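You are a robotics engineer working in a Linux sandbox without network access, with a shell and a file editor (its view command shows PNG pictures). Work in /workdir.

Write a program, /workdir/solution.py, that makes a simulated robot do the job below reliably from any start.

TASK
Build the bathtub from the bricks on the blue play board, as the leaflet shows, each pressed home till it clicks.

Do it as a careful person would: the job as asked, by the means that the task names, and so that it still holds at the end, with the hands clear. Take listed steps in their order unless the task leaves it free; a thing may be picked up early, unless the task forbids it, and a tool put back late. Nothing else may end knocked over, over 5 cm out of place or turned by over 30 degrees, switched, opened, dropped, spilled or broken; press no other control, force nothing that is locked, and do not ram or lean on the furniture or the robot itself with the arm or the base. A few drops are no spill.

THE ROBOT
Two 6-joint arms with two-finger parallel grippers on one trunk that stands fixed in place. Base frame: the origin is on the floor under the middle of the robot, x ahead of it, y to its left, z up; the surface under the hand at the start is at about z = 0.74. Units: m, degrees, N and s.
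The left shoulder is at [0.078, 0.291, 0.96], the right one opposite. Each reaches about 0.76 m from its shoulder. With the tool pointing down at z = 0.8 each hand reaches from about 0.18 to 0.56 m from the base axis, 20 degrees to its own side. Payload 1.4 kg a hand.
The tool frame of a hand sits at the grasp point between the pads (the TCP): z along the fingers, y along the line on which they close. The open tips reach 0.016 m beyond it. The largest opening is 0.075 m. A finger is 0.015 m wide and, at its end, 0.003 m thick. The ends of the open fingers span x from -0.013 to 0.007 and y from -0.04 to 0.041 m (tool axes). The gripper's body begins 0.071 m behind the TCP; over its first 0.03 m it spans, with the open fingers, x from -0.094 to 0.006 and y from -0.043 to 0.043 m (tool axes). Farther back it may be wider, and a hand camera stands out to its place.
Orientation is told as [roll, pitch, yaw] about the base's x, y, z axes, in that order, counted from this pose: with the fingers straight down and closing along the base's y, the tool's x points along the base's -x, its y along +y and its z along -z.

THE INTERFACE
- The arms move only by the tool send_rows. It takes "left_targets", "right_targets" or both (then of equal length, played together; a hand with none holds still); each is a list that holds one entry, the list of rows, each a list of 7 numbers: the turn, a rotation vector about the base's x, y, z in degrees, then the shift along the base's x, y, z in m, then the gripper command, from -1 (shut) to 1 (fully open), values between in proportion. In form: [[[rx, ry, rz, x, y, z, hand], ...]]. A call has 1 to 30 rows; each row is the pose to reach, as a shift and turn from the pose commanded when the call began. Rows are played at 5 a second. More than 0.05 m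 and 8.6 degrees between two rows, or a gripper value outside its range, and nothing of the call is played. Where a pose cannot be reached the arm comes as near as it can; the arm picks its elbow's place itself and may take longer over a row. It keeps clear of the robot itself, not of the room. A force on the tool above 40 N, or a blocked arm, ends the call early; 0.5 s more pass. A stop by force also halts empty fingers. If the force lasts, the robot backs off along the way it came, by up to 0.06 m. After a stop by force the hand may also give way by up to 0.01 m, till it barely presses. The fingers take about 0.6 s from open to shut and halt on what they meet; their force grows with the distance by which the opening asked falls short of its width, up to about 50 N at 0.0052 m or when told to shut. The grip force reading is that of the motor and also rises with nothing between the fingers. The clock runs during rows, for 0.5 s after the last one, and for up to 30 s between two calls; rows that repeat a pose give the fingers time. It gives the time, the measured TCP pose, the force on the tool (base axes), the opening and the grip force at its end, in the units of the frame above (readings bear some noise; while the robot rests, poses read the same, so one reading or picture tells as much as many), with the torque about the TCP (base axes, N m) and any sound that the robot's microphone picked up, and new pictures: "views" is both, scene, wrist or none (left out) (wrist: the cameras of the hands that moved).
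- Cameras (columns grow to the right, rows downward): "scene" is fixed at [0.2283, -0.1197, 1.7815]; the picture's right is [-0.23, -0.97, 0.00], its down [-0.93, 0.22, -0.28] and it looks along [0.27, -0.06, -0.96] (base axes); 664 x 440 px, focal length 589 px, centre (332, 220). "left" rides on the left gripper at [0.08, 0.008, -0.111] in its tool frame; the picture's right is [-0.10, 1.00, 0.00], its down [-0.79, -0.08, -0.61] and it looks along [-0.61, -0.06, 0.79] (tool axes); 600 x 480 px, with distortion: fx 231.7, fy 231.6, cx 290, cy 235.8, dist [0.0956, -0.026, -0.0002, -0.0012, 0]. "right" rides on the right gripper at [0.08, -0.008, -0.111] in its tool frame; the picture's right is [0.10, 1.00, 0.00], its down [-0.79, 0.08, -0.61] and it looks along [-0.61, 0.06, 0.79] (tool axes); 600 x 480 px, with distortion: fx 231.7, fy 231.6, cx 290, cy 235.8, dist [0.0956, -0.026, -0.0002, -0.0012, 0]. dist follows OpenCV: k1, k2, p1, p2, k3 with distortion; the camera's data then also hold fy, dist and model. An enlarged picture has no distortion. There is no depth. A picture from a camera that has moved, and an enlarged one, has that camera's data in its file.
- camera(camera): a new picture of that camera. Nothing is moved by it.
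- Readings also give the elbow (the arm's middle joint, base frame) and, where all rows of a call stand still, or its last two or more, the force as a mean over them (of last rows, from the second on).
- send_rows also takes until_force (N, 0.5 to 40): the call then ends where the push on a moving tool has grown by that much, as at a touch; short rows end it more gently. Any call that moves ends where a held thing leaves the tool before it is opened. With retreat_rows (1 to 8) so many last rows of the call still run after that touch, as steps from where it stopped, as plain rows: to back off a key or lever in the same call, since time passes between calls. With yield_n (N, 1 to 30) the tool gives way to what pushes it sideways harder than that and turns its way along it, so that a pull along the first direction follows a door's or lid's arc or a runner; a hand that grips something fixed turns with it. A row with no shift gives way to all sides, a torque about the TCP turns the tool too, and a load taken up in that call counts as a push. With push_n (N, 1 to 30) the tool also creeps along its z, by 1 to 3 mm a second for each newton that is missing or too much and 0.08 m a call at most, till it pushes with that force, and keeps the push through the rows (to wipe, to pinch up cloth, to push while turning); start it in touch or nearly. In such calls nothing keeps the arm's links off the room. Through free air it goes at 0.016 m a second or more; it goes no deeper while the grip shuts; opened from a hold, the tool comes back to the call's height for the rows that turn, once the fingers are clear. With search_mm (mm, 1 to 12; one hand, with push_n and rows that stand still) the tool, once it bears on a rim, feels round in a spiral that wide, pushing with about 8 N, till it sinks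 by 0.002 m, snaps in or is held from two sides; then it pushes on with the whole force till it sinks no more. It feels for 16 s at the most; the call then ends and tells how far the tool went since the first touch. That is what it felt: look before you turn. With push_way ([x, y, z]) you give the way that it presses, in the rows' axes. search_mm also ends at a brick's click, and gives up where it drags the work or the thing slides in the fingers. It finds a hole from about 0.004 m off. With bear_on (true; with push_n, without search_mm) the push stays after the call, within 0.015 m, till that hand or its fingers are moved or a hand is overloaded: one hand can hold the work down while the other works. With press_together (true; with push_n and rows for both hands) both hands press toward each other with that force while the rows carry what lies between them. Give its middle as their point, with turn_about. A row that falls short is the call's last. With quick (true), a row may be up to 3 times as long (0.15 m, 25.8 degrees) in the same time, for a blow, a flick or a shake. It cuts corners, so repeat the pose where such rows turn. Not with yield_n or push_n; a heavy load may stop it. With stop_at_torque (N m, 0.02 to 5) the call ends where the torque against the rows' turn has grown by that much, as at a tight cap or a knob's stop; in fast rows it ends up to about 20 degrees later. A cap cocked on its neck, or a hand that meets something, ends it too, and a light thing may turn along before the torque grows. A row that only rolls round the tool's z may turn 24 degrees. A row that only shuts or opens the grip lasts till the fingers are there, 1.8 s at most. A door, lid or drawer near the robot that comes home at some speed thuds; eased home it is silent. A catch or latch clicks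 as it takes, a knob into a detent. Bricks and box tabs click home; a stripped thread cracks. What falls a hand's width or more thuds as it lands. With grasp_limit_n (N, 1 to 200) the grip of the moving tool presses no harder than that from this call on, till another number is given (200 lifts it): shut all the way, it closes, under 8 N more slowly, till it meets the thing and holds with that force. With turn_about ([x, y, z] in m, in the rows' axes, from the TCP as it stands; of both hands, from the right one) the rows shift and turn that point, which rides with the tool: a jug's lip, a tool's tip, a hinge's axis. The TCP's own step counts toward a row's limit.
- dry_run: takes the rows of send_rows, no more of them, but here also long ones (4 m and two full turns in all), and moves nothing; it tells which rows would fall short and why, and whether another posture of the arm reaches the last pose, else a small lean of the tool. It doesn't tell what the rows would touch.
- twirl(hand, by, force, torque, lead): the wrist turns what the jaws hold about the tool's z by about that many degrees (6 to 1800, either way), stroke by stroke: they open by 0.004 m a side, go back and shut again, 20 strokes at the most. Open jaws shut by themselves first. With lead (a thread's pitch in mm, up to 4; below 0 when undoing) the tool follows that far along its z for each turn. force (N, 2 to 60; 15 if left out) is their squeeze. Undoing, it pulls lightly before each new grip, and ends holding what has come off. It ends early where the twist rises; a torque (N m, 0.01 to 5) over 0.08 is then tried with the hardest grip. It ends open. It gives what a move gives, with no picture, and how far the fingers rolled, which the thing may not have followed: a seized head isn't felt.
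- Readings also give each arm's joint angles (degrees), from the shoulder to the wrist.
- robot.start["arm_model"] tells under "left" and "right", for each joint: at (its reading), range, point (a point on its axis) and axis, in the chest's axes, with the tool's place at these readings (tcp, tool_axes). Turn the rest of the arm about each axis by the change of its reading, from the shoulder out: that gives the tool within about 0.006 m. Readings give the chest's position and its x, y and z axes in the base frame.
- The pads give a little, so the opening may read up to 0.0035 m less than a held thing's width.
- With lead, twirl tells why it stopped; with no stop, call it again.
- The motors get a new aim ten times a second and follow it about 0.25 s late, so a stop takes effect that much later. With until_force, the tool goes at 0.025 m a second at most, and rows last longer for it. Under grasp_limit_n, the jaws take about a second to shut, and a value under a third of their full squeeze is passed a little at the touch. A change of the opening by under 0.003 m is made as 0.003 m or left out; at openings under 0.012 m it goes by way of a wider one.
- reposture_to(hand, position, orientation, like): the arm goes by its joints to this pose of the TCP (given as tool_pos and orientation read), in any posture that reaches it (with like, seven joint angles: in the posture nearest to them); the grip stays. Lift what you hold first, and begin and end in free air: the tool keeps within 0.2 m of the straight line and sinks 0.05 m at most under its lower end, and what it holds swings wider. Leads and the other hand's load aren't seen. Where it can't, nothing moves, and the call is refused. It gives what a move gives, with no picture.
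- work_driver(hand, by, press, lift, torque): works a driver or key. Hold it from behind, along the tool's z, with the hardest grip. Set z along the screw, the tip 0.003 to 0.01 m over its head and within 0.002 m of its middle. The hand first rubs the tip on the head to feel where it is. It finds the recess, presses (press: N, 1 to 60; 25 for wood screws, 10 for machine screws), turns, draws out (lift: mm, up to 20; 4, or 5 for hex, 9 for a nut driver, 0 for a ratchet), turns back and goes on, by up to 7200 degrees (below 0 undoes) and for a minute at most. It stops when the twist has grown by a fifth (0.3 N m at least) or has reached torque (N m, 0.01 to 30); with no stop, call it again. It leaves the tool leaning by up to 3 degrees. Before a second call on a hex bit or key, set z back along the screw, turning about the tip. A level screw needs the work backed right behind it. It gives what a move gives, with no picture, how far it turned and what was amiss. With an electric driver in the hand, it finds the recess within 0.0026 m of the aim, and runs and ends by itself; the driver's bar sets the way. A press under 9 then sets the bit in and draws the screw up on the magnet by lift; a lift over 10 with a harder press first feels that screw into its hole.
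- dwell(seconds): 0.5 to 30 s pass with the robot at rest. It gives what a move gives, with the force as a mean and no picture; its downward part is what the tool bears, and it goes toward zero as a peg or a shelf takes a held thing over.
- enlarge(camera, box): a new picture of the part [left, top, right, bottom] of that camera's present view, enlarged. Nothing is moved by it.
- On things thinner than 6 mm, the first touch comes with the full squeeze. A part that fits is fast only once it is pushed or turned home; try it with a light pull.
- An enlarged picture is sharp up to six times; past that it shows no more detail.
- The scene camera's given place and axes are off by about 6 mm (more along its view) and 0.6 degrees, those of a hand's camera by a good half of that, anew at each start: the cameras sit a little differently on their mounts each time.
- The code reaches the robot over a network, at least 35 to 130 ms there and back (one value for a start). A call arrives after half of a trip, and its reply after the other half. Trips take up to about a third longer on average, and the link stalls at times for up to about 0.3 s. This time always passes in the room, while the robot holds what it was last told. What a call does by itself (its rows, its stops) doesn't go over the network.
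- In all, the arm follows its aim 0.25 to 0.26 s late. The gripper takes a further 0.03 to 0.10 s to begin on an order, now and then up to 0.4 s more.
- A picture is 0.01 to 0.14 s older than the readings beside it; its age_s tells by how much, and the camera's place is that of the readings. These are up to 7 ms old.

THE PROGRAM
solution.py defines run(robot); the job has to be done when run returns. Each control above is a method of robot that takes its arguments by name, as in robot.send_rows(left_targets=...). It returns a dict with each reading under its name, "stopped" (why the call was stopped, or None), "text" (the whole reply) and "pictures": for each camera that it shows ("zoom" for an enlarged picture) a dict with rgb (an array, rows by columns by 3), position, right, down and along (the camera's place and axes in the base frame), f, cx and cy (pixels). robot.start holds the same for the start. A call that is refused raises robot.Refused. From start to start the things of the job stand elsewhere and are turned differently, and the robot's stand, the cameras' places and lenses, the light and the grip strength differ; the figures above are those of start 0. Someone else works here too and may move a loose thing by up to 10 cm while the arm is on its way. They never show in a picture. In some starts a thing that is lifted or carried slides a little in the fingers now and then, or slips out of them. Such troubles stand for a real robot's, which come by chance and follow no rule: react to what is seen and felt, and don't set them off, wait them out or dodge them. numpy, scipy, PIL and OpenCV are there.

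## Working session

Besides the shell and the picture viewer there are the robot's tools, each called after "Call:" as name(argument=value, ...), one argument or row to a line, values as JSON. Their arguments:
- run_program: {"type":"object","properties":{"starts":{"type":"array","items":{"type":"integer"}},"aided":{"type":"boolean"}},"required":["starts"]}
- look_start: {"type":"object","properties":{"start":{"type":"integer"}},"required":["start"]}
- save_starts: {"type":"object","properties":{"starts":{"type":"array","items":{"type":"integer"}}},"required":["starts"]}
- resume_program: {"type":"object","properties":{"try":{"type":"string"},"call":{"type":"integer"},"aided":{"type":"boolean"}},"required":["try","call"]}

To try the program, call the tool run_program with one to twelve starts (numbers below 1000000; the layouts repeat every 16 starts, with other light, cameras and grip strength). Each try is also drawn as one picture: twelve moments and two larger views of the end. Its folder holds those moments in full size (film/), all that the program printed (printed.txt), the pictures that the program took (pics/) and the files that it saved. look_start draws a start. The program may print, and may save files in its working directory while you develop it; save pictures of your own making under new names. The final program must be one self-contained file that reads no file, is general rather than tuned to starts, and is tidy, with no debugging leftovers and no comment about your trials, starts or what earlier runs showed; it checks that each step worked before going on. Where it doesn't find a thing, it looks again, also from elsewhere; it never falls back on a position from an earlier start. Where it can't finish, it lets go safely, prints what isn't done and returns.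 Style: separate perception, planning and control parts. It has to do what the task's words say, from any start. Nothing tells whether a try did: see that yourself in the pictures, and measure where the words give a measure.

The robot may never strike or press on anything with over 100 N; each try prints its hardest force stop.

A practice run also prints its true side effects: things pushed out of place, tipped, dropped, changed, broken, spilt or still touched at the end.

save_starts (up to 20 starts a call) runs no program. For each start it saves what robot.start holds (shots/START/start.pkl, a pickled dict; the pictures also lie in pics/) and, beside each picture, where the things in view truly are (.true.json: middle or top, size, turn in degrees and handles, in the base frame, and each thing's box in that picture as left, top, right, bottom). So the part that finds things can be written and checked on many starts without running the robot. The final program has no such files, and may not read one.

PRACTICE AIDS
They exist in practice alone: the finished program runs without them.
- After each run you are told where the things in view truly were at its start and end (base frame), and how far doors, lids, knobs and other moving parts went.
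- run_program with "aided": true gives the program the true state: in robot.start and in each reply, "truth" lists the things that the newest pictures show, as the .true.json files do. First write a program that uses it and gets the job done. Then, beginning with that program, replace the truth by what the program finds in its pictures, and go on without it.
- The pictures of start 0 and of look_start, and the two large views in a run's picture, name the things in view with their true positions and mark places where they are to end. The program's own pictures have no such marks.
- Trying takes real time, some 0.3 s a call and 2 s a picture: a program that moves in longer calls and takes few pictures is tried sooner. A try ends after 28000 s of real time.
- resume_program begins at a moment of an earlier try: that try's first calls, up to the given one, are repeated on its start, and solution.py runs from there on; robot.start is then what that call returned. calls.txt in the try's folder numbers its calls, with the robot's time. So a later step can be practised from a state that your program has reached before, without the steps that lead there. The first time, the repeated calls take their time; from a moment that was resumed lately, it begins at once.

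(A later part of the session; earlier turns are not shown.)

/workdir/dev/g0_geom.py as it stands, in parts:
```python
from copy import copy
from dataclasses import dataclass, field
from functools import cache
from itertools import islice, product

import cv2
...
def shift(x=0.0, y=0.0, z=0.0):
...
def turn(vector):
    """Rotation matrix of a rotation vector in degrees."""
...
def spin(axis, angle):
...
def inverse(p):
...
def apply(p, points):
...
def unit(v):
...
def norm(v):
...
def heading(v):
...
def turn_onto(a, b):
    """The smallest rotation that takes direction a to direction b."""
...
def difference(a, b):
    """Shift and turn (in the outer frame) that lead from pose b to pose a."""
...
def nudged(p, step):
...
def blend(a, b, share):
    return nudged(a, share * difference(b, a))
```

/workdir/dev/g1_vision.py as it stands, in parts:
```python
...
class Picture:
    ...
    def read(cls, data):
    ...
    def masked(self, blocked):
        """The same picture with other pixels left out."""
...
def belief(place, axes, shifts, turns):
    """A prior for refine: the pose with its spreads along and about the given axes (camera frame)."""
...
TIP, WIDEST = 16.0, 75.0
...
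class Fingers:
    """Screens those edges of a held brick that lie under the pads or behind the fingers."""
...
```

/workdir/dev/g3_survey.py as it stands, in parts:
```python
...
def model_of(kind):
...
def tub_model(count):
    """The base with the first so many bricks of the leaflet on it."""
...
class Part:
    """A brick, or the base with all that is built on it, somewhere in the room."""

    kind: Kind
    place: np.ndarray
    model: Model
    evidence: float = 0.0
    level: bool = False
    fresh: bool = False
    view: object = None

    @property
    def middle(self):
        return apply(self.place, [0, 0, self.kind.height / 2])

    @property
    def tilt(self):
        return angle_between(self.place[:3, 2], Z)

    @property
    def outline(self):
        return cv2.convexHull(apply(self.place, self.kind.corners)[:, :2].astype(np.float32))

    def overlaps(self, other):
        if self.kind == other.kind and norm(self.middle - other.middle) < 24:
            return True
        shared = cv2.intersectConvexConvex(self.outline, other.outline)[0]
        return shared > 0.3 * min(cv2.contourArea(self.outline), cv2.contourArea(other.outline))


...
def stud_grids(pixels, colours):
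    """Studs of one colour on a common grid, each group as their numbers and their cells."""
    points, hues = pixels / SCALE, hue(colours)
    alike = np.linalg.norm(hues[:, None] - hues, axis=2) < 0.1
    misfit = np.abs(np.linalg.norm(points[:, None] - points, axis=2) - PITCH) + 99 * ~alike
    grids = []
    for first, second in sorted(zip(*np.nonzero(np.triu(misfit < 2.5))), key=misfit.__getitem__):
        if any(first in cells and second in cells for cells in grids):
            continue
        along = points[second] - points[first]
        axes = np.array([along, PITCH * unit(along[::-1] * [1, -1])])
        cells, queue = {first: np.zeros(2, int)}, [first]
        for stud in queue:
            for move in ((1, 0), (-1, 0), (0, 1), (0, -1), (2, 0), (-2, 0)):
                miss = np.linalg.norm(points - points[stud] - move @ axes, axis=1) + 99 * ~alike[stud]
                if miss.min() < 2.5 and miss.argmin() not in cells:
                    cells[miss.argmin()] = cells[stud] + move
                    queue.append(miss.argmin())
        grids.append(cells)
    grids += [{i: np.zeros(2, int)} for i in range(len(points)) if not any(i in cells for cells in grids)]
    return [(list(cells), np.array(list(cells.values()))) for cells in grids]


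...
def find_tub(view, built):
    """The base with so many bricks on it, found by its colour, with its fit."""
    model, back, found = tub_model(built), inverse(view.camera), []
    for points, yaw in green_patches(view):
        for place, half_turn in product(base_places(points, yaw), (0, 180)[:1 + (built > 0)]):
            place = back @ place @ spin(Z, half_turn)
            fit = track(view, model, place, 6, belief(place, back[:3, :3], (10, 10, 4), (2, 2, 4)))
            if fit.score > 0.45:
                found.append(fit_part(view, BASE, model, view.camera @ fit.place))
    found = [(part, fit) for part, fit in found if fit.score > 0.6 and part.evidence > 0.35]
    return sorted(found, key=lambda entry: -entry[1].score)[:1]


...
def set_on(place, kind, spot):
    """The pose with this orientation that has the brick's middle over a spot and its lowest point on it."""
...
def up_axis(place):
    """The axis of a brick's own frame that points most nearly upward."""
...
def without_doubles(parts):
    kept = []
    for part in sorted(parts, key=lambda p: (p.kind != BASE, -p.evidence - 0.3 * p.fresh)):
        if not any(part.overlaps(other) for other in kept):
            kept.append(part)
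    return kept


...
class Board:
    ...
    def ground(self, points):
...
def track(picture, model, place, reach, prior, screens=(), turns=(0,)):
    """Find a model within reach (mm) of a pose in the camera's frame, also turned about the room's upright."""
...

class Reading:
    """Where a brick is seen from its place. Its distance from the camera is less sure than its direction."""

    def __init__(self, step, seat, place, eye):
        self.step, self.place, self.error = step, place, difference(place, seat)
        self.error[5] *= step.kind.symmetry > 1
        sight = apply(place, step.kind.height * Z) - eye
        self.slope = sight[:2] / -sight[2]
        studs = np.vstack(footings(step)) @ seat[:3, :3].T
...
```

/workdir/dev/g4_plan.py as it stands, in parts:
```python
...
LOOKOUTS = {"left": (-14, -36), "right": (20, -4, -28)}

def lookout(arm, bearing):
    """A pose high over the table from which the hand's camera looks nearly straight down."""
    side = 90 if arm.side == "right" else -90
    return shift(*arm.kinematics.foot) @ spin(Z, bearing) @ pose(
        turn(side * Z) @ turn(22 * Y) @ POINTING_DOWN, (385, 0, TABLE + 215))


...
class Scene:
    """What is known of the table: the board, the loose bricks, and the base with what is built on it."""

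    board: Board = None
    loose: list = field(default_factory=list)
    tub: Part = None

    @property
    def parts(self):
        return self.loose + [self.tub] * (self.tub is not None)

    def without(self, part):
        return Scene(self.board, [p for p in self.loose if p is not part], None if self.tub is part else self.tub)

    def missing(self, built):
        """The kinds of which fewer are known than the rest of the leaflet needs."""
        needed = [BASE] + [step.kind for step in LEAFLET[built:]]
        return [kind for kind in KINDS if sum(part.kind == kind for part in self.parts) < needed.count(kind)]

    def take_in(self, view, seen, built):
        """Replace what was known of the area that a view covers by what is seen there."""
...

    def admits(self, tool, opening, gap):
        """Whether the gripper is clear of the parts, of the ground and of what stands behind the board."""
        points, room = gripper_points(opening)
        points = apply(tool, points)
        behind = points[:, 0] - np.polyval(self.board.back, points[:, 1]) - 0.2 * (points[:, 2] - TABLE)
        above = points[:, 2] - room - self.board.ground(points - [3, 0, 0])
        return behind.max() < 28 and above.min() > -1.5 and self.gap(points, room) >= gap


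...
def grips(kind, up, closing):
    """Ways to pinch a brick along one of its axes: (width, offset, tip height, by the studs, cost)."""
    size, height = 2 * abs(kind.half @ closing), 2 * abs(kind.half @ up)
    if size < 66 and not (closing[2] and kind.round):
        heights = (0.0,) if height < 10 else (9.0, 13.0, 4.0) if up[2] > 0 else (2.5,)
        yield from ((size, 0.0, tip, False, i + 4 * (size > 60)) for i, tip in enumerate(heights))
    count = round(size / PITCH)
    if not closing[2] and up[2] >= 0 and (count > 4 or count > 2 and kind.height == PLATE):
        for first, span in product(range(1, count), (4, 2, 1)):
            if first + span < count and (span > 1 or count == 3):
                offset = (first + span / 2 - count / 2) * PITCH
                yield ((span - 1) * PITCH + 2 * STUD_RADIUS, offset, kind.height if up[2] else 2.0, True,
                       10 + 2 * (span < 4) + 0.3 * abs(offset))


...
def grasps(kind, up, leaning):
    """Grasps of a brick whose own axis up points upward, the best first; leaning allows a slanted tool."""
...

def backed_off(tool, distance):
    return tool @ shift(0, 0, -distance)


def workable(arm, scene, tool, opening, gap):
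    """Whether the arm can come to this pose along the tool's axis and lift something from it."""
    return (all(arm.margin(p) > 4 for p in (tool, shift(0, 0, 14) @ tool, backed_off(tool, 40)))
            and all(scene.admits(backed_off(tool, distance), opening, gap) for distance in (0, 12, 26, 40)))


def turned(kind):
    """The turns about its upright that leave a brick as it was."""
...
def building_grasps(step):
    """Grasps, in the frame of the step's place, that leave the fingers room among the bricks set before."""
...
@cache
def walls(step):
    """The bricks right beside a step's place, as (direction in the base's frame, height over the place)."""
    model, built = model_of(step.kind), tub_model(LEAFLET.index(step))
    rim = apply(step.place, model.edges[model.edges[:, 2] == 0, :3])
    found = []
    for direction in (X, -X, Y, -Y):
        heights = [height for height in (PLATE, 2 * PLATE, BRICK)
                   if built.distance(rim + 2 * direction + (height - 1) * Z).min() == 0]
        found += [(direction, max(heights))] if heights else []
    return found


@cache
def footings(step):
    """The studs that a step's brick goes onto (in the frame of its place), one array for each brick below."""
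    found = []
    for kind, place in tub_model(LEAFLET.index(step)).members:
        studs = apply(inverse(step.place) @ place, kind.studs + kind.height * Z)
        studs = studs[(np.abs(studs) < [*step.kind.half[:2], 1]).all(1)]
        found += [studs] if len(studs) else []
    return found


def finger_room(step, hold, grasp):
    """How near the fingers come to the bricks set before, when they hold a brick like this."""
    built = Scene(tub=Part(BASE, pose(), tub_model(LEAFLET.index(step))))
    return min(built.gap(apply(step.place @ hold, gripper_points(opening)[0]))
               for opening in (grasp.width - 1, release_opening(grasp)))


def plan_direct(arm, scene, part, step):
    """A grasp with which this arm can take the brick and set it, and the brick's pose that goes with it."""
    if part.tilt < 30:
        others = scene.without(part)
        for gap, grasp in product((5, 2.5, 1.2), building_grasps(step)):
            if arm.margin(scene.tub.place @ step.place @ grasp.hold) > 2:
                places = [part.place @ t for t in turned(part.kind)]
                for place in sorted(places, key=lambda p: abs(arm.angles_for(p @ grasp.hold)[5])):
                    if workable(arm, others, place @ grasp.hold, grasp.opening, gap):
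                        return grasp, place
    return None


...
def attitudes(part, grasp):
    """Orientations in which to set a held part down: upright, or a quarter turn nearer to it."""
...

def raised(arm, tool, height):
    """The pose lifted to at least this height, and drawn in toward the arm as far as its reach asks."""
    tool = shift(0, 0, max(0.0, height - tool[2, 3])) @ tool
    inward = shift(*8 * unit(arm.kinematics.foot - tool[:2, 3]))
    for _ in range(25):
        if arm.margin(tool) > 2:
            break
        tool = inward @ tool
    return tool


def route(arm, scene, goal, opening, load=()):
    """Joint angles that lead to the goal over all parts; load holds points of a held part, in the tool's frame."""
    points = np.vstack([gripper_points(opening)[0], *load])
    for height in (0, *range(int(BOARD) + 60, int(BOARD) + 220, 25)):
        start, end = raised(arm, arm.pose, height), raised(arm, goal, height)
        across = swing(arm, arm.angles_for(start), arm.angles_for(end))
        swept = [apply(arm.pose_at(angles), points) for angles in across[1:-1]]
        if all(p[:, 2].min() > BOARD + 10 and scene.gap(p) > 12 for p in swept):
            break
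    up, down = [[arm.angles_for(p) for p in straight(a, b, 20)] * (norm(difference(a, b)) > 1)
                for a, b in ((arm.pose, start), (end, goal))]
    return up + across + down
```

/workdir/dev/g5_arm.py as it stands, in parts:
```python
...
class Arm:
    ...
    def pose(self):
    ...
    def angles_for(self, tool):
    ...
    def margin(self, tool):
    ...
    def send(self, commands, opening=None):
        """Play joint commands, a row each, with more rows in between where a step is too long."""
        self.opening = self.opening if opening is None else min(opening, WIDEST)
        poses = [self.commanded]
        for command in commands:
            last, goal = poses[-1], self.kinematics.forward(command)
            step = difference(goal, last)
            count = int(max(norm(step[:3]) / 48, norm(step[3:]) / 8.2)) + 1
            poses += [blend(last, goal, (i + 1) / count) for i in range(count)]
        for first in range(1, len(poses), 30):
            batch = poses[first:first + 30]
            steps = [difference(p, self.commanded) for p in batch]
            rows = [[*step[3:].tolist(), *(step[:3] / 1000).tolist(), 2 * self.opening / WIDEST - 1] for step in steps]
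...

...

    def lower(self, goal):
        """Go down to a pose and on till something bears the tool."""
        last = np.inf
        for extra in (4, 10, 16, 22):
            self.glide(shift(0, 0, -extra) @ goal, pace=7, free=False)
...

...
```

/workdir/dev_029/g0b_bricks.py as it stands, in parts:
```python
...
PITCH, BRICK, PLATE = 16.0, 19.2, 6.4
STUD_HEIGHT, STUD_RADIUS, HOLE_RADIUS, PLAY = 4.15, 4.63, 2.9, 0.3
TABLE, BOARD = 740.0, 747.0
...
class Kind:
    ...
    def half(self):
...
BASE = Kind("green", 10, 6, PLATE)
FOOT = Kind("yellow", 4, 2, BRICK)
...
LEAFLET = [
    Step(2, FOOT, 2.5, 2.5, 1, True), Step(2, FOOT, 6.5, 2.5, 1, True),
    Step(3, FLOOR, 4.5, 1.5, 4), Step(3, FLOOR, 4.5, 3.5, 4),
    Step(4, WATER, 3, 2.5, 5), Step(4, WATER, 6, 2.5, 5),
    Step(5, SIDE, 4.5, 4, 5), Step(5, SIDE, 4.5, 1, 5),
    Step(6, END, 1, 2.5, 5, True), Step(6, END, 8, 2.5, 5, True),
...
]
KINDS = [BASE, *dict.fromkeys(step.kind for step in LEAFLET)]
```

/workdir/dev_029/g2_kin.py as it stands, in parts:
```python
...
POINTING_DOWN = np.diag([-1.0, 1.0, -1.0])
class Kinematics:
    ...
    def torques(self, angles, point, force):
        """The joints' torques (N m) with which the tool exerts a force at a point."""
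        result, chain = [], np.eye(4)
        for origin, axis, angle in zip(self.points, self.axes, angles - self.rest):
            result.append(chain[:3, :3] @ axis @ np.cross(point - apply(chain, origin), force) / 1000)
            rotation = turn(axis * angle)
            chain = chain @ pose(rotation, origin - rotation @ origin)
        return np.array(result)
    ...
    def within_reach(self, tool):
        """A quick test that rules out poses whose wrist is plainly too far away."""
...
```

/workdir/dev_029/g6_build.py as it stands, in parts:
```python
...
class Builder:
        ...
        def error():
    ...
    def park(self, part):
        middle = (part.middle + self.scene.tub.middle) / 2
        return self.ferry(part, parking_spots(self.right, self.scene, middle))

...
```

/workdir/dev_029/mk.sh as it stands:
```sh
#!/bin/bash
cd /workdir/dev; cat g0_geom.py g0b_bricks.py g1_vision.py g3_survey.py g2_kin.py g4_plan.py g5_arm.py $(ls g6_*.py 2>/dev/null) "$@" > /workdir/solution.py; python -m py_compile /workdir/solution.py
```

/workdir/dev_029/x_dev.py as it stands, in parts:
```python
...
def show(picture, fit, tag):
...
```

View /workdir/start0/pics/000_scene.png

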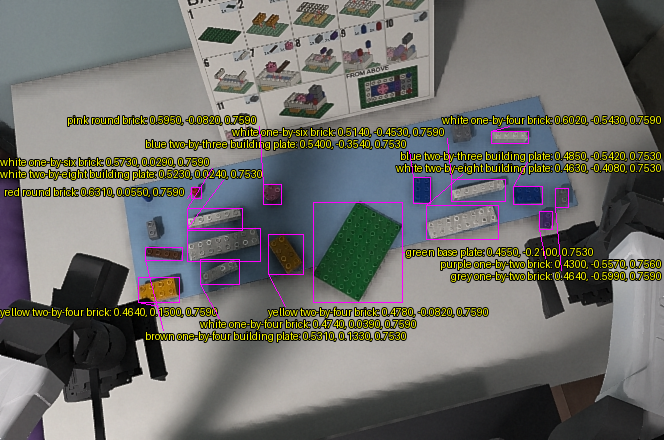

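```bash
cd /workdir/dev; python - <<'EOF'
import re
def sub(path, old, new, count=1):
    s=open(path).read()
    assert s.count(old)>=1, (path, old[:60])
    open(path,'w').write(s.replace(old,new,count))
sub('g0_geom.py','''from copy import copy
from dataclasses import dataclass, field
from functools import cache
from itertools import islice, product
''','''from collections import Counter
from copy import copy
from dataclasses import dataclass, field, replace
from functools import cache
from itertools import chain, cycle, islice, product
''')
sub('g0_geom.py','''    return nudged(a, share * difference(b, a))

''','''    return nudged(a, share * difference(b, a))


def first(options):
    """The first option that is not None."""
    return next((option for option in options if option is not None), None)
''')
sub('g0b_bricks.py','''KINDS = [BASE, *dict.fromkeys(step.kind for step in LEAFLET)]
''','''KINDS = [BASE, *dict.fromkeys(step.kind for step in LEAFLET)]


def is_symmetric(built):
    """Whether the tub with so many bricks looks the same after a half turn."""
    return all(replace(step, column=9 - step.column, row=5 - step.row) in LEAFLET[:built] for step in LEAFLET[:built])


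def facing_right(place, built):
    """Of two poses in which the tub looks the same, the one with the tap end toward the robot's right."""
    return place @ spin(Z, 180) if is_symmetric(built) and place[1, 0] > 0 else place
''')
p='g3_survey.py'
sub(p,'''    view: object = None

''','''    view: object = None
    lost: bool = False

''')
sub(p,'''        if self.kind == other.kind and norm(self.middle - other.middle) < 24:''','''        if self.kind == other.kind and norm(self.middle - other.middle) < (14 if self.view is other.view else 40):''')
sub(p,'''(0, 180)[:1 + (built > 0)]):
            place = back @ place @ spin(Z, half_turn)''','''(0,) if is_symmetric(built) else (0, 180)):
            place = back @ facing_right(place @ spin(Z, half_turn), built)''')
sub(p,'''key=lambda p: (p.kind != BASE, -p.evidence - 0.3 * p.fresh))''','''key=lambda p: (p.lost, p.kind != BASE, -p.evidence - 0.3 * p.fresh))''')
sub(p,'''    for first, second in sorted(zip(*np.nonzero(np.triu(misfit < 2.5))), key=misfit.__getitem__):
        if any(first in cells and second in cells for cells in grids):
            continue
        along = points[second] - points[first]
        axes = np.array([along, PITCH * unit(along[::-1] * [1, -1])])
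        cells, queue = {first: np.zeros(2, int)}, [first]''','''    for seed, partner in sorted(zip(*np.nonzero(np.triu(misfit < 2.5))), key=misfit.__getitem__):
        if any(seed in cells and partner in cells for cells in grids):
            continue
        along = points[partner] - points[seed]
        axes = np.array([along, PITCH * unit(along[::-1] * [1, -1])])
        cells, queue = {seed: np.zeros(2, int)}, [seed]''')
s=open(p).read()
s=s[:s.index('class Reading:')]+'''def find_near(picture, part, reach, others):
    """A part's pose near its known place, or None; others are the (model, pose) pairs that may hide it."""
    back = inverse(picture.camera)
    tilt = 1.5 if part.level else 4
    prior = belief(back @ part.place, back[:3, :3], (15, 15, 4), (tilt, tilt, 6))
    turns = (0, -4, 4) if reach > 10 and part.kind.studs_x > 2 else (0,)
    screens = [(model, back @ place) for model, place in others]
    fit = track(picture, part.model, back @ part.place, reach, prior, screens, turns)
    show(picture, fit, 'sight')
    return picture.camera @ fit.place if fit.score > 0.5 and (part.kind == BASE or fit.weakest > 0.3) else None


def find_in_fingers(picture, tool, opening, model, hold, reach, others):
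    """The tool's pose in the frame of the brick that it holds, or None; tool is its pose in the camera's frame."""
    screens = [(other, inverse(picture.camera) @ place) for other, place in others]
    screens.append((Fingers(picture, tool, opening), tool))
    picture, place = picture.masked(0 * picture.blocked), tool @ inverse(hold)
    fit = track(picture, model, place, reach, belief(place, tool[:3, :3], (5, 2, 5), (2, 5, 2)), screens)
    show(picture, fit, 'held')
    return inverse(fit.place) @ tool if fit.score > 0.45 else None


class Reading:
    """Where a brick is seen from its place. Its distance from the camera is less sure than its direction."""

    def __init__(self, step, tub, place, eye):
        seat = tub @ step.place
        self.place, self.error = place, difference(place, seat)
        self.error[5] *= step.kind.symmetry > 1
        sight = apply(place, step.kind.height * Z) - eye
        self.slope = sight[:2] / -sight[2]
        self.walls = [(tub[:2, :3] @ direction, height) for direction, height in walls(step)]
        studs = footing(step) @ seat[:3, :3].T
        self.middle = seat[:3, 3] + studs.mean(0)
        self.lean = float(-np.cross(np.radians(self.error[3:]), studs)[:, 2].min())
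        self.twist = float(np.radians(abs(self.error[5])) * np.linalg.norm(studs, axis=1).max())
        self.height = self.error[2]
        self.centred_height = self.height + self.error[:2] @ self.slope / (self.slope @ self.slope)
        self.across = norm(self.aside(self.centred_height))

    def aside(self, height):
        """How far the brick is to the side of its place, if it truly is this high over it."""
        return self.error[:2] + (self.height - height) * self.slope

    @property
    def level(self):
        """The height of what bears the brick: its studs or a brick beside it. None if it hangs in the air."""
        levels, lowest = [STUD_HEIGHT], self.height - self.lean - 0.4
        for direction, height in self.walls:
            levels += [level for level, overlap in ((height, 0.2), (height + STUD_HEIGHT, 3.0))
                       if self.aside(level + self.lean) @ direction + self.twist > overlap]
        level = min(levels, key=lambda candidate: abs(candidate - lowest))
        return level if lowest < level + 1.5 else None

    @property
    def miss(self):
        """The error (x, y, z, yaw) that a hop has to mend."""
        height = self.height - 0.4 if self.level is None else self.level + self.lean
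        return np.r_[self.aside(height), 0, self.error[5] * (self.twist > 0.12)]

    @property
    def on_studs(self):
        """Whether the brick sits so squarely on its studs that they may have entered it."""
        highest = min([7.5] + [height - 0.8 for _, height in self.walls]) if self.centred_height > 2.4 else 3
        return self.across < 0.6 and self.twist < 0.5 and self.centred_height < 4.5 + self.lean and self.height < highest

    @property
    def astray(self):
        return self.lean > 0.9 or norm(self.error[3:5]) > 3 or norm(self.error[:2]) > 4.5

    def is_like(self, other):
        return norm(self.aside(STUD_HEIGHT) - other.aside(STUD_HEIGHT)) < 0.15

    def is_home(self, tolerance):
        return max(self.centred_height + self.lean, self.across, self.height / 2) < tolerance
'''
open(p,'w').write(s)

p='g4_plan.py'
sub(p,'''def lookout(arm, bearing):
    """A pose high over the table from which the hand's camera looks nearly straight down."""
    side = 90 if arm.side == "right" else -90
    return shift(*arm.kinematics.foot) @ spin(Z, bearing) @ pose(
        turn(side * Z) @ turn(22 * Y) @ POINTING_DOWN, (385, 0, TABLE + 215))
''','''def lookout(arm, bearing, distance):
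    """A pose high over the table from which the hand's camera looks nearly straight down."""
    side = 90 if arm.side == "right" else -90
    return shift(*arm.kinematics.foot) @ spin(Z, bearing) @ pose(
        turn(side * Z) @ turn(22 * Y) @ POINTING_DOWN, (distance, 0, TABLE + 215))


def lookout_over(arms, point):
    """The arm and the pose that give the best view of a point."""
    right, left = arms
    arm = right if norm(point[:2] - right.kinematics.foot) < 600 else left
    way = point[:2] - arm.kinematics.foot
    return arm, lookout(arm, heading(way) + (13 if arm is right else -13), np.clip(norm(way) - 60, 300, 385))


def lookouts(arms, offset, distance):
    """Arms and poses whose views cover the board."""
    return [(arm, lookout(arm, bearing + offset, distance)) for arm in arms[::-1] for bearing in LOOKOUTS[arm.side]]
''')
sub(p,'''    """What is known of the table: the board, the loose bricks, and the base with what is built on it."""

    board: Board = None
    loose: list = field(default_factory=list)
    tub: Part = None
''','''    """What is known of the table: the board, the loose bricks, and the base with what is built on it."""

    board: Board = None
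    loose: list = field(default_factory=list)
    tub: Part = None
    built: int = 0
''')
sub(p,'''        return Scene(self.board, [p for p in self.loose if p is not part], None if self.tub is part else self.tub)

    def missing(self, built):
        """The kinds of which fewer are known than the rest of the leaflet needs."""
        needed = [BASE] + [step.kind for step in LEAFLET[built:]]
        return [kind for kind in KINDS if sum(part.kind == kind for part in self.parts) < needed.count(kind)]

    def take_in(self, view, seen, built):''','''        return replace(self, loose=[p for p in self.loose if p is not part], tub=None if self.tub is part else self.tub)

    def known(self, kind):
        return [part for part in self.parts if part.kind == kind and not part.lost]

    @property
    def needed(self):
        return [BASE] + [step.kind for step in LEAFLET[self.built:]]

    @property
    def missing(self):
        """The kinds of which fewer are known than the rest of the leaflet needs."""
        return [kind for kind in KINDS if len(self.known(kind)) < self.needed.count(kind)]

    def take_in(self, view, seen):''')
sub(p,'''        needed = [BASE] + [step.kind for step in LEAFLET[built:]]
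        self.loose, self.tub = [], None''','''        needed, self.loose, self.tub = self.needed, [], None''')
sub(p,'''    def admits(self, tool, opening, gap):
        """Whether the gripper is clear of the parts, of the ground and of what stands behind the board."""''','''    def admits(self, tool, opening, gap, caution=1.0):
        """Whether the gripper is clear of the parts, of the ground and of what stands behind the board."""''')
sub(p,'''points[:, 2] - room - self.board''','''points[:, 2] - caution * room - self.board''')
sub(p,'''        for first, span in product(range(1, count), (4, 2, 1)):
            if first + span < count and (span > 1 or count == 3):
                offset = (first + span / 2 - count / 2) * PITCH''','''        for start, span in product(range(1, count), (4, 2, 1)):
            if start + span < count and (span > 1 or count == 3):
                offset = (start + span / 2 - count / 2) * PITCH''')
sub(p,'''def backed_off(''','''@cache
def tub_grasps():
    """Grasps of a base with bricks on it: across its first foot."""
    foot = LEAFLET[0].place
    return [replace(grasp, hold=foot @ grasp.hold, shut=foot @ grasp.shut)
            for grasp in grasps(FOOT, tuple(Z), True) if grasp.width > 60]


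def backed_off(''')
sub(p,'''def workable(arm, scene, tool, opening, gap):
    """Whether the arm can come to this pose along the tool's axis and lift something from it."""
    return (all(arm.margin(p) > 4 for p in (tool, shift(0, 0, 14) @ tool, backed_off(tool, 40)))
            and all(scene.admits(backed_off(tool, distance), opening, gap) for distance in (0, 12, 26, 40)))
''','''def workable(arm, scene, tool, opening, gap, reserve=4, caution=1.0):
    """Whether the arm can come to this pose along the tool's axis and lift something from it."""
    return (all(arm.margin(p) > reserve for p in (tool, shift(0, 0, 14) @ tool, backed_off(tool, 40)))
            and all(scene.admits(backed_off(tool, distance), opening, gap, caution) for distance in (0, 12, 26, 40)))


def obstacles(scene, part):
    """What the gripper has to keep clear of when it takes a part."""
    return scene if len(part.model.members) > 1 else scene.without(part)


def widest_opening(arm, scene, part, grasp):
    """How far to open the fingers around a part; None if the grasp does not suit the part's place."""
    tool, options = part.place @ grasp.hold, [(grasp.opening, 0.5)]
    if not grasp.by_studs and grasp.opening < grasp.width + 13:
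        options = [(min(grasp.width + extra, WIDEST), 5) for extra in (24, 17)] + options
    return first(opening for opening, gap in options if workable(arm, obstacles(scene, part), tool, opening, gap, 0.5))
''')
s=open(p).read()
a=s.index('@cache\ndef walls('); b=s.index('def finger_room(')
walls=s[a:b]; s=s[:a]+s[b:]
walls=walls[:walls.index('@cache\ndef footings')]+'''@cache
def footing(step):
    """The studs that a step's brick goes onto, in the frame of its place."""
    studs = np.vstack([apply(inverse(step.place) @ place, kind.studs + kind.height * Z)
                       for kind, place in tub_model(LEAFLET.index(step)).members])
    return studs[(np.abs(studs) < [*step.kind.half[:2], 1]).all(1)]


'''
t=open('g3_survey.py').read(); t=t.replace('class Reading:',walls+'class Reading:'); open('g3_survey.py','w').write(t)
a=s.index('def plan_direct('); b=s.index('def raised(')
s=s[:a]+'''def attitudes(part, grasp, righting):
    """Orientations in which to set a held part down: as it lay, or a quarter turn nearer to upright."""
    up = up_axis(part.place)
    if up[2] > 0 or not righting:
        return [turn_onto(up, Z) if up[2] >= 0 else turn(180 * X)]
    closing, tool = grasp.shut[:3, 1], grasp.shut[:3, 2]
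    new_up = -unit(tool - up * (tool @ up))
    if abs(tool @ up) > 0.85 or new_up[2] < 0.9 and up[2] == 0:
        return []
    axes = np.array([closing, np.cross(new_up, closing), new_up])
    return [axes @ turn(unit(np.cross(up, new_up)) * lean) for lean in (10, 15, 20)]


def plan_set_down(arm, scene, part, grasp, spots, righting=True):
    """A pose over one of the spots in which the arm can set the held part down, well clear of the others."""
    others, is_base = scene.without(part), part.kind == BASE
    body = np.vstack([part.model.edges[::6, :3], part.model.corners])
    yaws = range(0, 360, 20) if not is_base else (-90, 90)[:1 + is_symmetric(scene.built)]
    spots = [spot for spot in spots if norm(spot[:2] - arm.kinematics.foot) < 600]
    for spot, attitude in product(spots, attitudes(part, grasp, righting)):
        places = [set_on(pose(turn(yaw * Z) @ attitude), part.kind, spot) for yaw in yaws]
        places = [place for place in places if arm.kinematics.within_reach(place @ grasp.shut)]
        for place in sorted(places, key=lambda p: abs(arm.angles_for(p @ grasp.shut)[5]))[:4]:
            points = apply(place, body)
            flat = all((scene.board.ground(points + sway * X) == spot[2]).all() for sway in (-12, 12))
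            if (flat or is_base) and others.gap(points) > (8 if is_base else 24) \\
                    and workable(arm, others, place @ grasp.shut, grasp.opening, 8, caution=2.8):
                return place
    return None


def spots_along(board, distances, near):
    """Spots in rows at these distances behind the board's front edge, the nearest first."""
    spots = [np.array([np.polyval(board.front, y) + distance, y, BOARD if distance > 0 else TABLE])
             for y in np.arange(*board.ends, 25) for distance in distances]
    return sorted(spots, key=lambda spot: norm(spot - near))


def parking_spots(builder, board, near):
    """Spots that the building arm reaches with its tool upright, those on the table before the board first."""
    spots = spots_along(board, (-60, -110), near) + spots_along(board, (-145, 40), near)
    return [spot for spot in spots if 250 < norm(spot[:2] - builder.kinematics.foot) < 430]


def reach_over(builder, site, built):
    """The building arm's least margin at the bricks that are still to be set on a tub at this pose."""
    return min(builder.margin(shift(0, 0, 15) @ site @ step.place @ building_grasps(step)[0].hold)
               for step in LEAFLET[built:])


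def in_the_way(scene, site, gap=16):
    there = Scene(tub=Part(BASE, site, model_of(BASE)))
    return [part for part in scene.loose if there.gap(apply(part.place, part.model.edges[::4, :3])) < gap]


@dataclass
class Move:
    """An arm takes a part, seen as lying at start, and sets it down at goal or, with no goal, builds it in."""

    arm: object
    part: Part
    grasp: Grasp
    start: np.ndarray
    goal: np.ndarray = None


class Planner:
    """Chooses the next move. The first arm builds; the other one fetches what lies out of its reach."""

    def __init__(self, arms, scene):
        self.arms, self.builder, self.scene = arms, arms[0], scene
        self.failures, self.has_moved_base = Counter(), False

    def next_move(self):
        scene, step = self.scene, LEAFLET[self.scene.built]
        if not self.is_well_placed(scene.tub):
            return first(map(self.siting, self.sites()[:4]))
        bricks = sorted(scene.known(step.kind), key=lambda part: norm(part.middle - scene.tub.middle))
        return first(chain((self.parking(part, scene.tub.place) for part in self.shadowed()),
                           (self.direct(part, step) for part in bricks),
                           (self.parking(part, scene.tub.place) for part in bricks),
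                           (self.freeing(part, scene.tub.place) for part in bricks)))

    def is_well_placed(self, tub):
        """Whether the base lies flat on the board, and the building arm reaches all of it with its tool upright."""
        board, built = self.scene.board, self.scene.built
        reach = reach_over(self.builder, tub.place, built)
        handy = reach > 9 and tub.middle[0] < np.polyval(board.front, tub.middle[1]) + 62
        flat = tub.level and (board.ground(apply(tub.place, BASE.corners * [1, 0.7, 1])) == BOARD).all()
        return flat and (handy or reach > 1 and (built > 0 or self.has_moved_base))

    def sites(self):
        """Poses for the base at the board's front edge, the emptiest and handiest first."""
        scene, options = self.scene, []
        for y in np.arange(scene.board.ends[0] + 90, scene.board.ends[1] - 90, 15):
            site = pose(turn(-90 * Z), (np.polyval(scene.board.front, y) + 50, y, BOARD))
            reach = reach_over(self.builder, site, 0)
            if reach > 6:
                cost = len(in_the_way(scene, site)) - min(reach, 18) / 4 + abs(y - scene.tub.middle[1]) / 300
                options.append((cost, site))
        return [site for _, site in sorted(options, key=lambda option: option[0])]

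    def siting(self, site):
        """The next move toward having the base at this site."""
        tub, blocking = self.scene.tub, in_the_way(self.scene, site)
        if blocking:
            return first(plan(part, site) for plan in (self.parking, self.freeing) for part in blocking)
        nearer = [spot for spot in spots_along(self.scene.board, (50, -70), site[:3, 3])
                  if norm(spot - site[:3, 3]) < norm(tub.middle - site[:3, 3]) - 40]
        return (self.ferry(self.scene, tub, [site[:3, 3]]) or self.ferry(self.scene, tub, nearer)
                or self.freeing(tub, site))

    def shadowed(self):
        """Loose bricks that could not be picked up any more once the tub has grown beside them."""
        scene = self.scene
        for part in in_the_way(scene, scene.tub.place, 30):
            last = max(index for index, step in enumerate(LEAFLET) if step.kind == part.kind)
            later = replace(scene, loose=[part], tub=replace(scene.tub, model=tub_model(last)))
            if not part.lost and first(self.picks(later, part, True)) is None:
                yield part

    def direct(self, part, step):
        """The move by which the building arm takes a brick and sets it."""
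        arm, others = self.builder, self.scene.without(part)
        for gap, grasp in product((5, 2.5, 1.2), building_grasps(step) if part.tilt < 30 else ()):
            if self.failures[arm, grasp] < 2 and arm.margin(self.scene.tub.place @ step.place @ grasp.hold) > 0.5:
                places = [part.place @ symmetry for symmetry in turned(part.kind)]
                for place in sorted(places, key=lambda p: abs(arm.angles_for(p @ grasp.hold)[5])):
                    if workable(arm, others, place @ grasp.hold, grasp.opening, gap, 7):
                        return Move(arm, part, grasp, place)
        return None

    def parking(self, part, site):
        """A move to a parking spot away from the site; a toppled brick may need to be righted or moved first."""
        scene = replace(self.scene, loose=self.scene.loose + [Part(BASE, site, tub_model(len(LEAFLET)))])
        spots = parking_spots(self.builder, scene.board, (part.middle + site[:3, 3]) / 2)
        spots = [spot for spot in spots if norm(spot - part.middle) > 30]
        move = self.ferry(self.scene, part, spots, scene)
        if move is None and up_axis(part.place)[2] <= 0:
            move = (self.ferry(self.scene, part, spots_along(scene.board, (-60, -110), part.middle)[:16], scene)
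                    or self.ferry(self.scene, part, spots, scene, righting=False))
        return move

    def freeing(self, part, site):
        """A move that takes a neighbour away from a part that the fingers cannot get at."""
        points = apply(part.place, part.model.edges[::4, :3])
        gaps = {other: Scene(loose=[other]).gap(points) for other in self.scene.without(part).loose if not other.lost}
        return first(self.parking(other, site) for other in sorted(gaps, key=gaps.get) if gaps[other] < 40)

    def ferry(self, scene, part, spots, later=None, righting=True):
        """A move that brings a part to one of the spots; later is the scene that its new place has to suit."""
        for arm, grasp in chain(*(islice(self.picks(scene, part, righting, [arm]), 25) for arm in self.near(part))):
            goal = plan_set_down(arm, later or scene, part, grasp, spots, righting)
            if goal is not None:
                return Move(arm, part, grasp, part.place, goal)
        return None

    def picks(self, scene, part, righting):
        """Ways to pick a part up at all, the best first, as (arm, grasp)."""
        distances = {arm: norm(arm.kinematics.foot - part.middle[:2]) for arm in self.arms}
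        arms = [arm for arm in sorted(distances, key=distances.get) if distances[arm] < 720]
        options = tub_grasps() if len(part.model.members) > 1 else grasps(part.kind, tuple(up_axis(part.place)), True)
        options = [grasp for grasp in options if attitudes(part, grasp, righting)]
        others, offered = obstacles(scene, part), Counter()
        for (gap, reserve), grasp, arm in product(((5, 18), (5, 5), (2, 5)), options, arms):
            tool = part.place @ grasp.hold
            if offered[arm] < 25 and not offered[arm, grasp] and self.failures[arm, grasp] < 2 \\
                    and arm.kinematics.within_reach(tool) and workable(arm, others, tool, grasp.opening, gap, reserve):
                offered.update([arm, (arm, grasp)])
                yield arm, grasp


'''+s[b:]
s=s.replace('''    def ferry(self, scene, part, spots, later=None, righting=True):
        """A move that brings a part to one of the spots; later is the scene that its new place has to suit."""
        for arm, grasp in chain(*(islice(self.picks(scene, part, righting, [arm]), 25) for arm in self.near(part))):
            goal = plan_set_down(arm, later or scene, part, grasp, spots, righting)''','''    def ferry(self, part, spots, later=None, righting=True):
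        """A move that brings a part to one of the spots; later is the scene that its new place has to suit."""
        for arm, grasp in self.picks(self.scene, part, righting):
            goal = plan_set_down(arm, later or self.scene, part, grasp, spots, righting)''').replace('self.ferry(self.scene, ','self.ferry(')
s=s.replace('scene.gap(p) > 12 for','scene.gap(p) > 18 for')
open(p,'w').write(s)
sub('g0_geom.py','chain, cycle, islice, product','chain, cycle, product')
sub('g2_kin.py','''        result, chain = [], np.eye(4)
        for origin, axis, angle in zip(self.points, self.axes, angles - self.rest):
            result.append(chain[:3, :3] @ axis @ np.cross(point - apply(chain, origin), force) / 1000)
            rotation = turn(axis * angle)
            chain = chain @ pose''','''        result, link = [], np.eye(4)
        for origin, axis, angle in zip(self.points, self.axes, angles - self.rest):
            result.append(link[:3, :3] @ axis @ np.cross(point - apply(link, origin), force) / 1000)
            rotation = turn(axis * angle)
            link = link @ pose''')
p='g5_arm.py'
sub(p,'''        for first in range(1, len(poses), 30):
            batch = poses[first:first + 30]''','''        for start in range(1, len(poses), 30):
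            batch = poses[start:start + 30]''')
sub(p,'''    def lower(self, goal):
        """Go down to a pose and on till something bears the tool."""
        last = np.inf
        for extra in (4, 10, 16, 22):''','''    def lower(self, goal, depth=25):
        """Go down to a pose and on, by so much at most, till something bears the tool."""
        last = np.inf
        for extra in range(4, depth, 6):''')
EOF
grep -n "\bfirst\b" g*.py | grep -v '"""' | head -20
```

```text
g0_geom.py:91:def first(options):
g4_plan.py:232:    return first(opening for opening, gap in options if workable(arm, obstacles(scene, part), tool, opening, gap, 0.5))
g4_plan.py:339:            return first(map(self.siting, self.sites()[:4]))
g4_plan.py:341:        return first(chain((self.parking(part, scene.tub.place) for part in self.shadowed()),
g4_plan.py:369:            return first(plan(part, site) for plan in (self.parking, self.freeing) for part in blocking)
g4_plan.py:381:            if not part.lost and first(self.picks(later, part, True)) is None:
g4_plan.py:410:        return first(self.parking(other, site) for other in sorted(gaps, key=gaps.get) if gaps[other] < 40)
```

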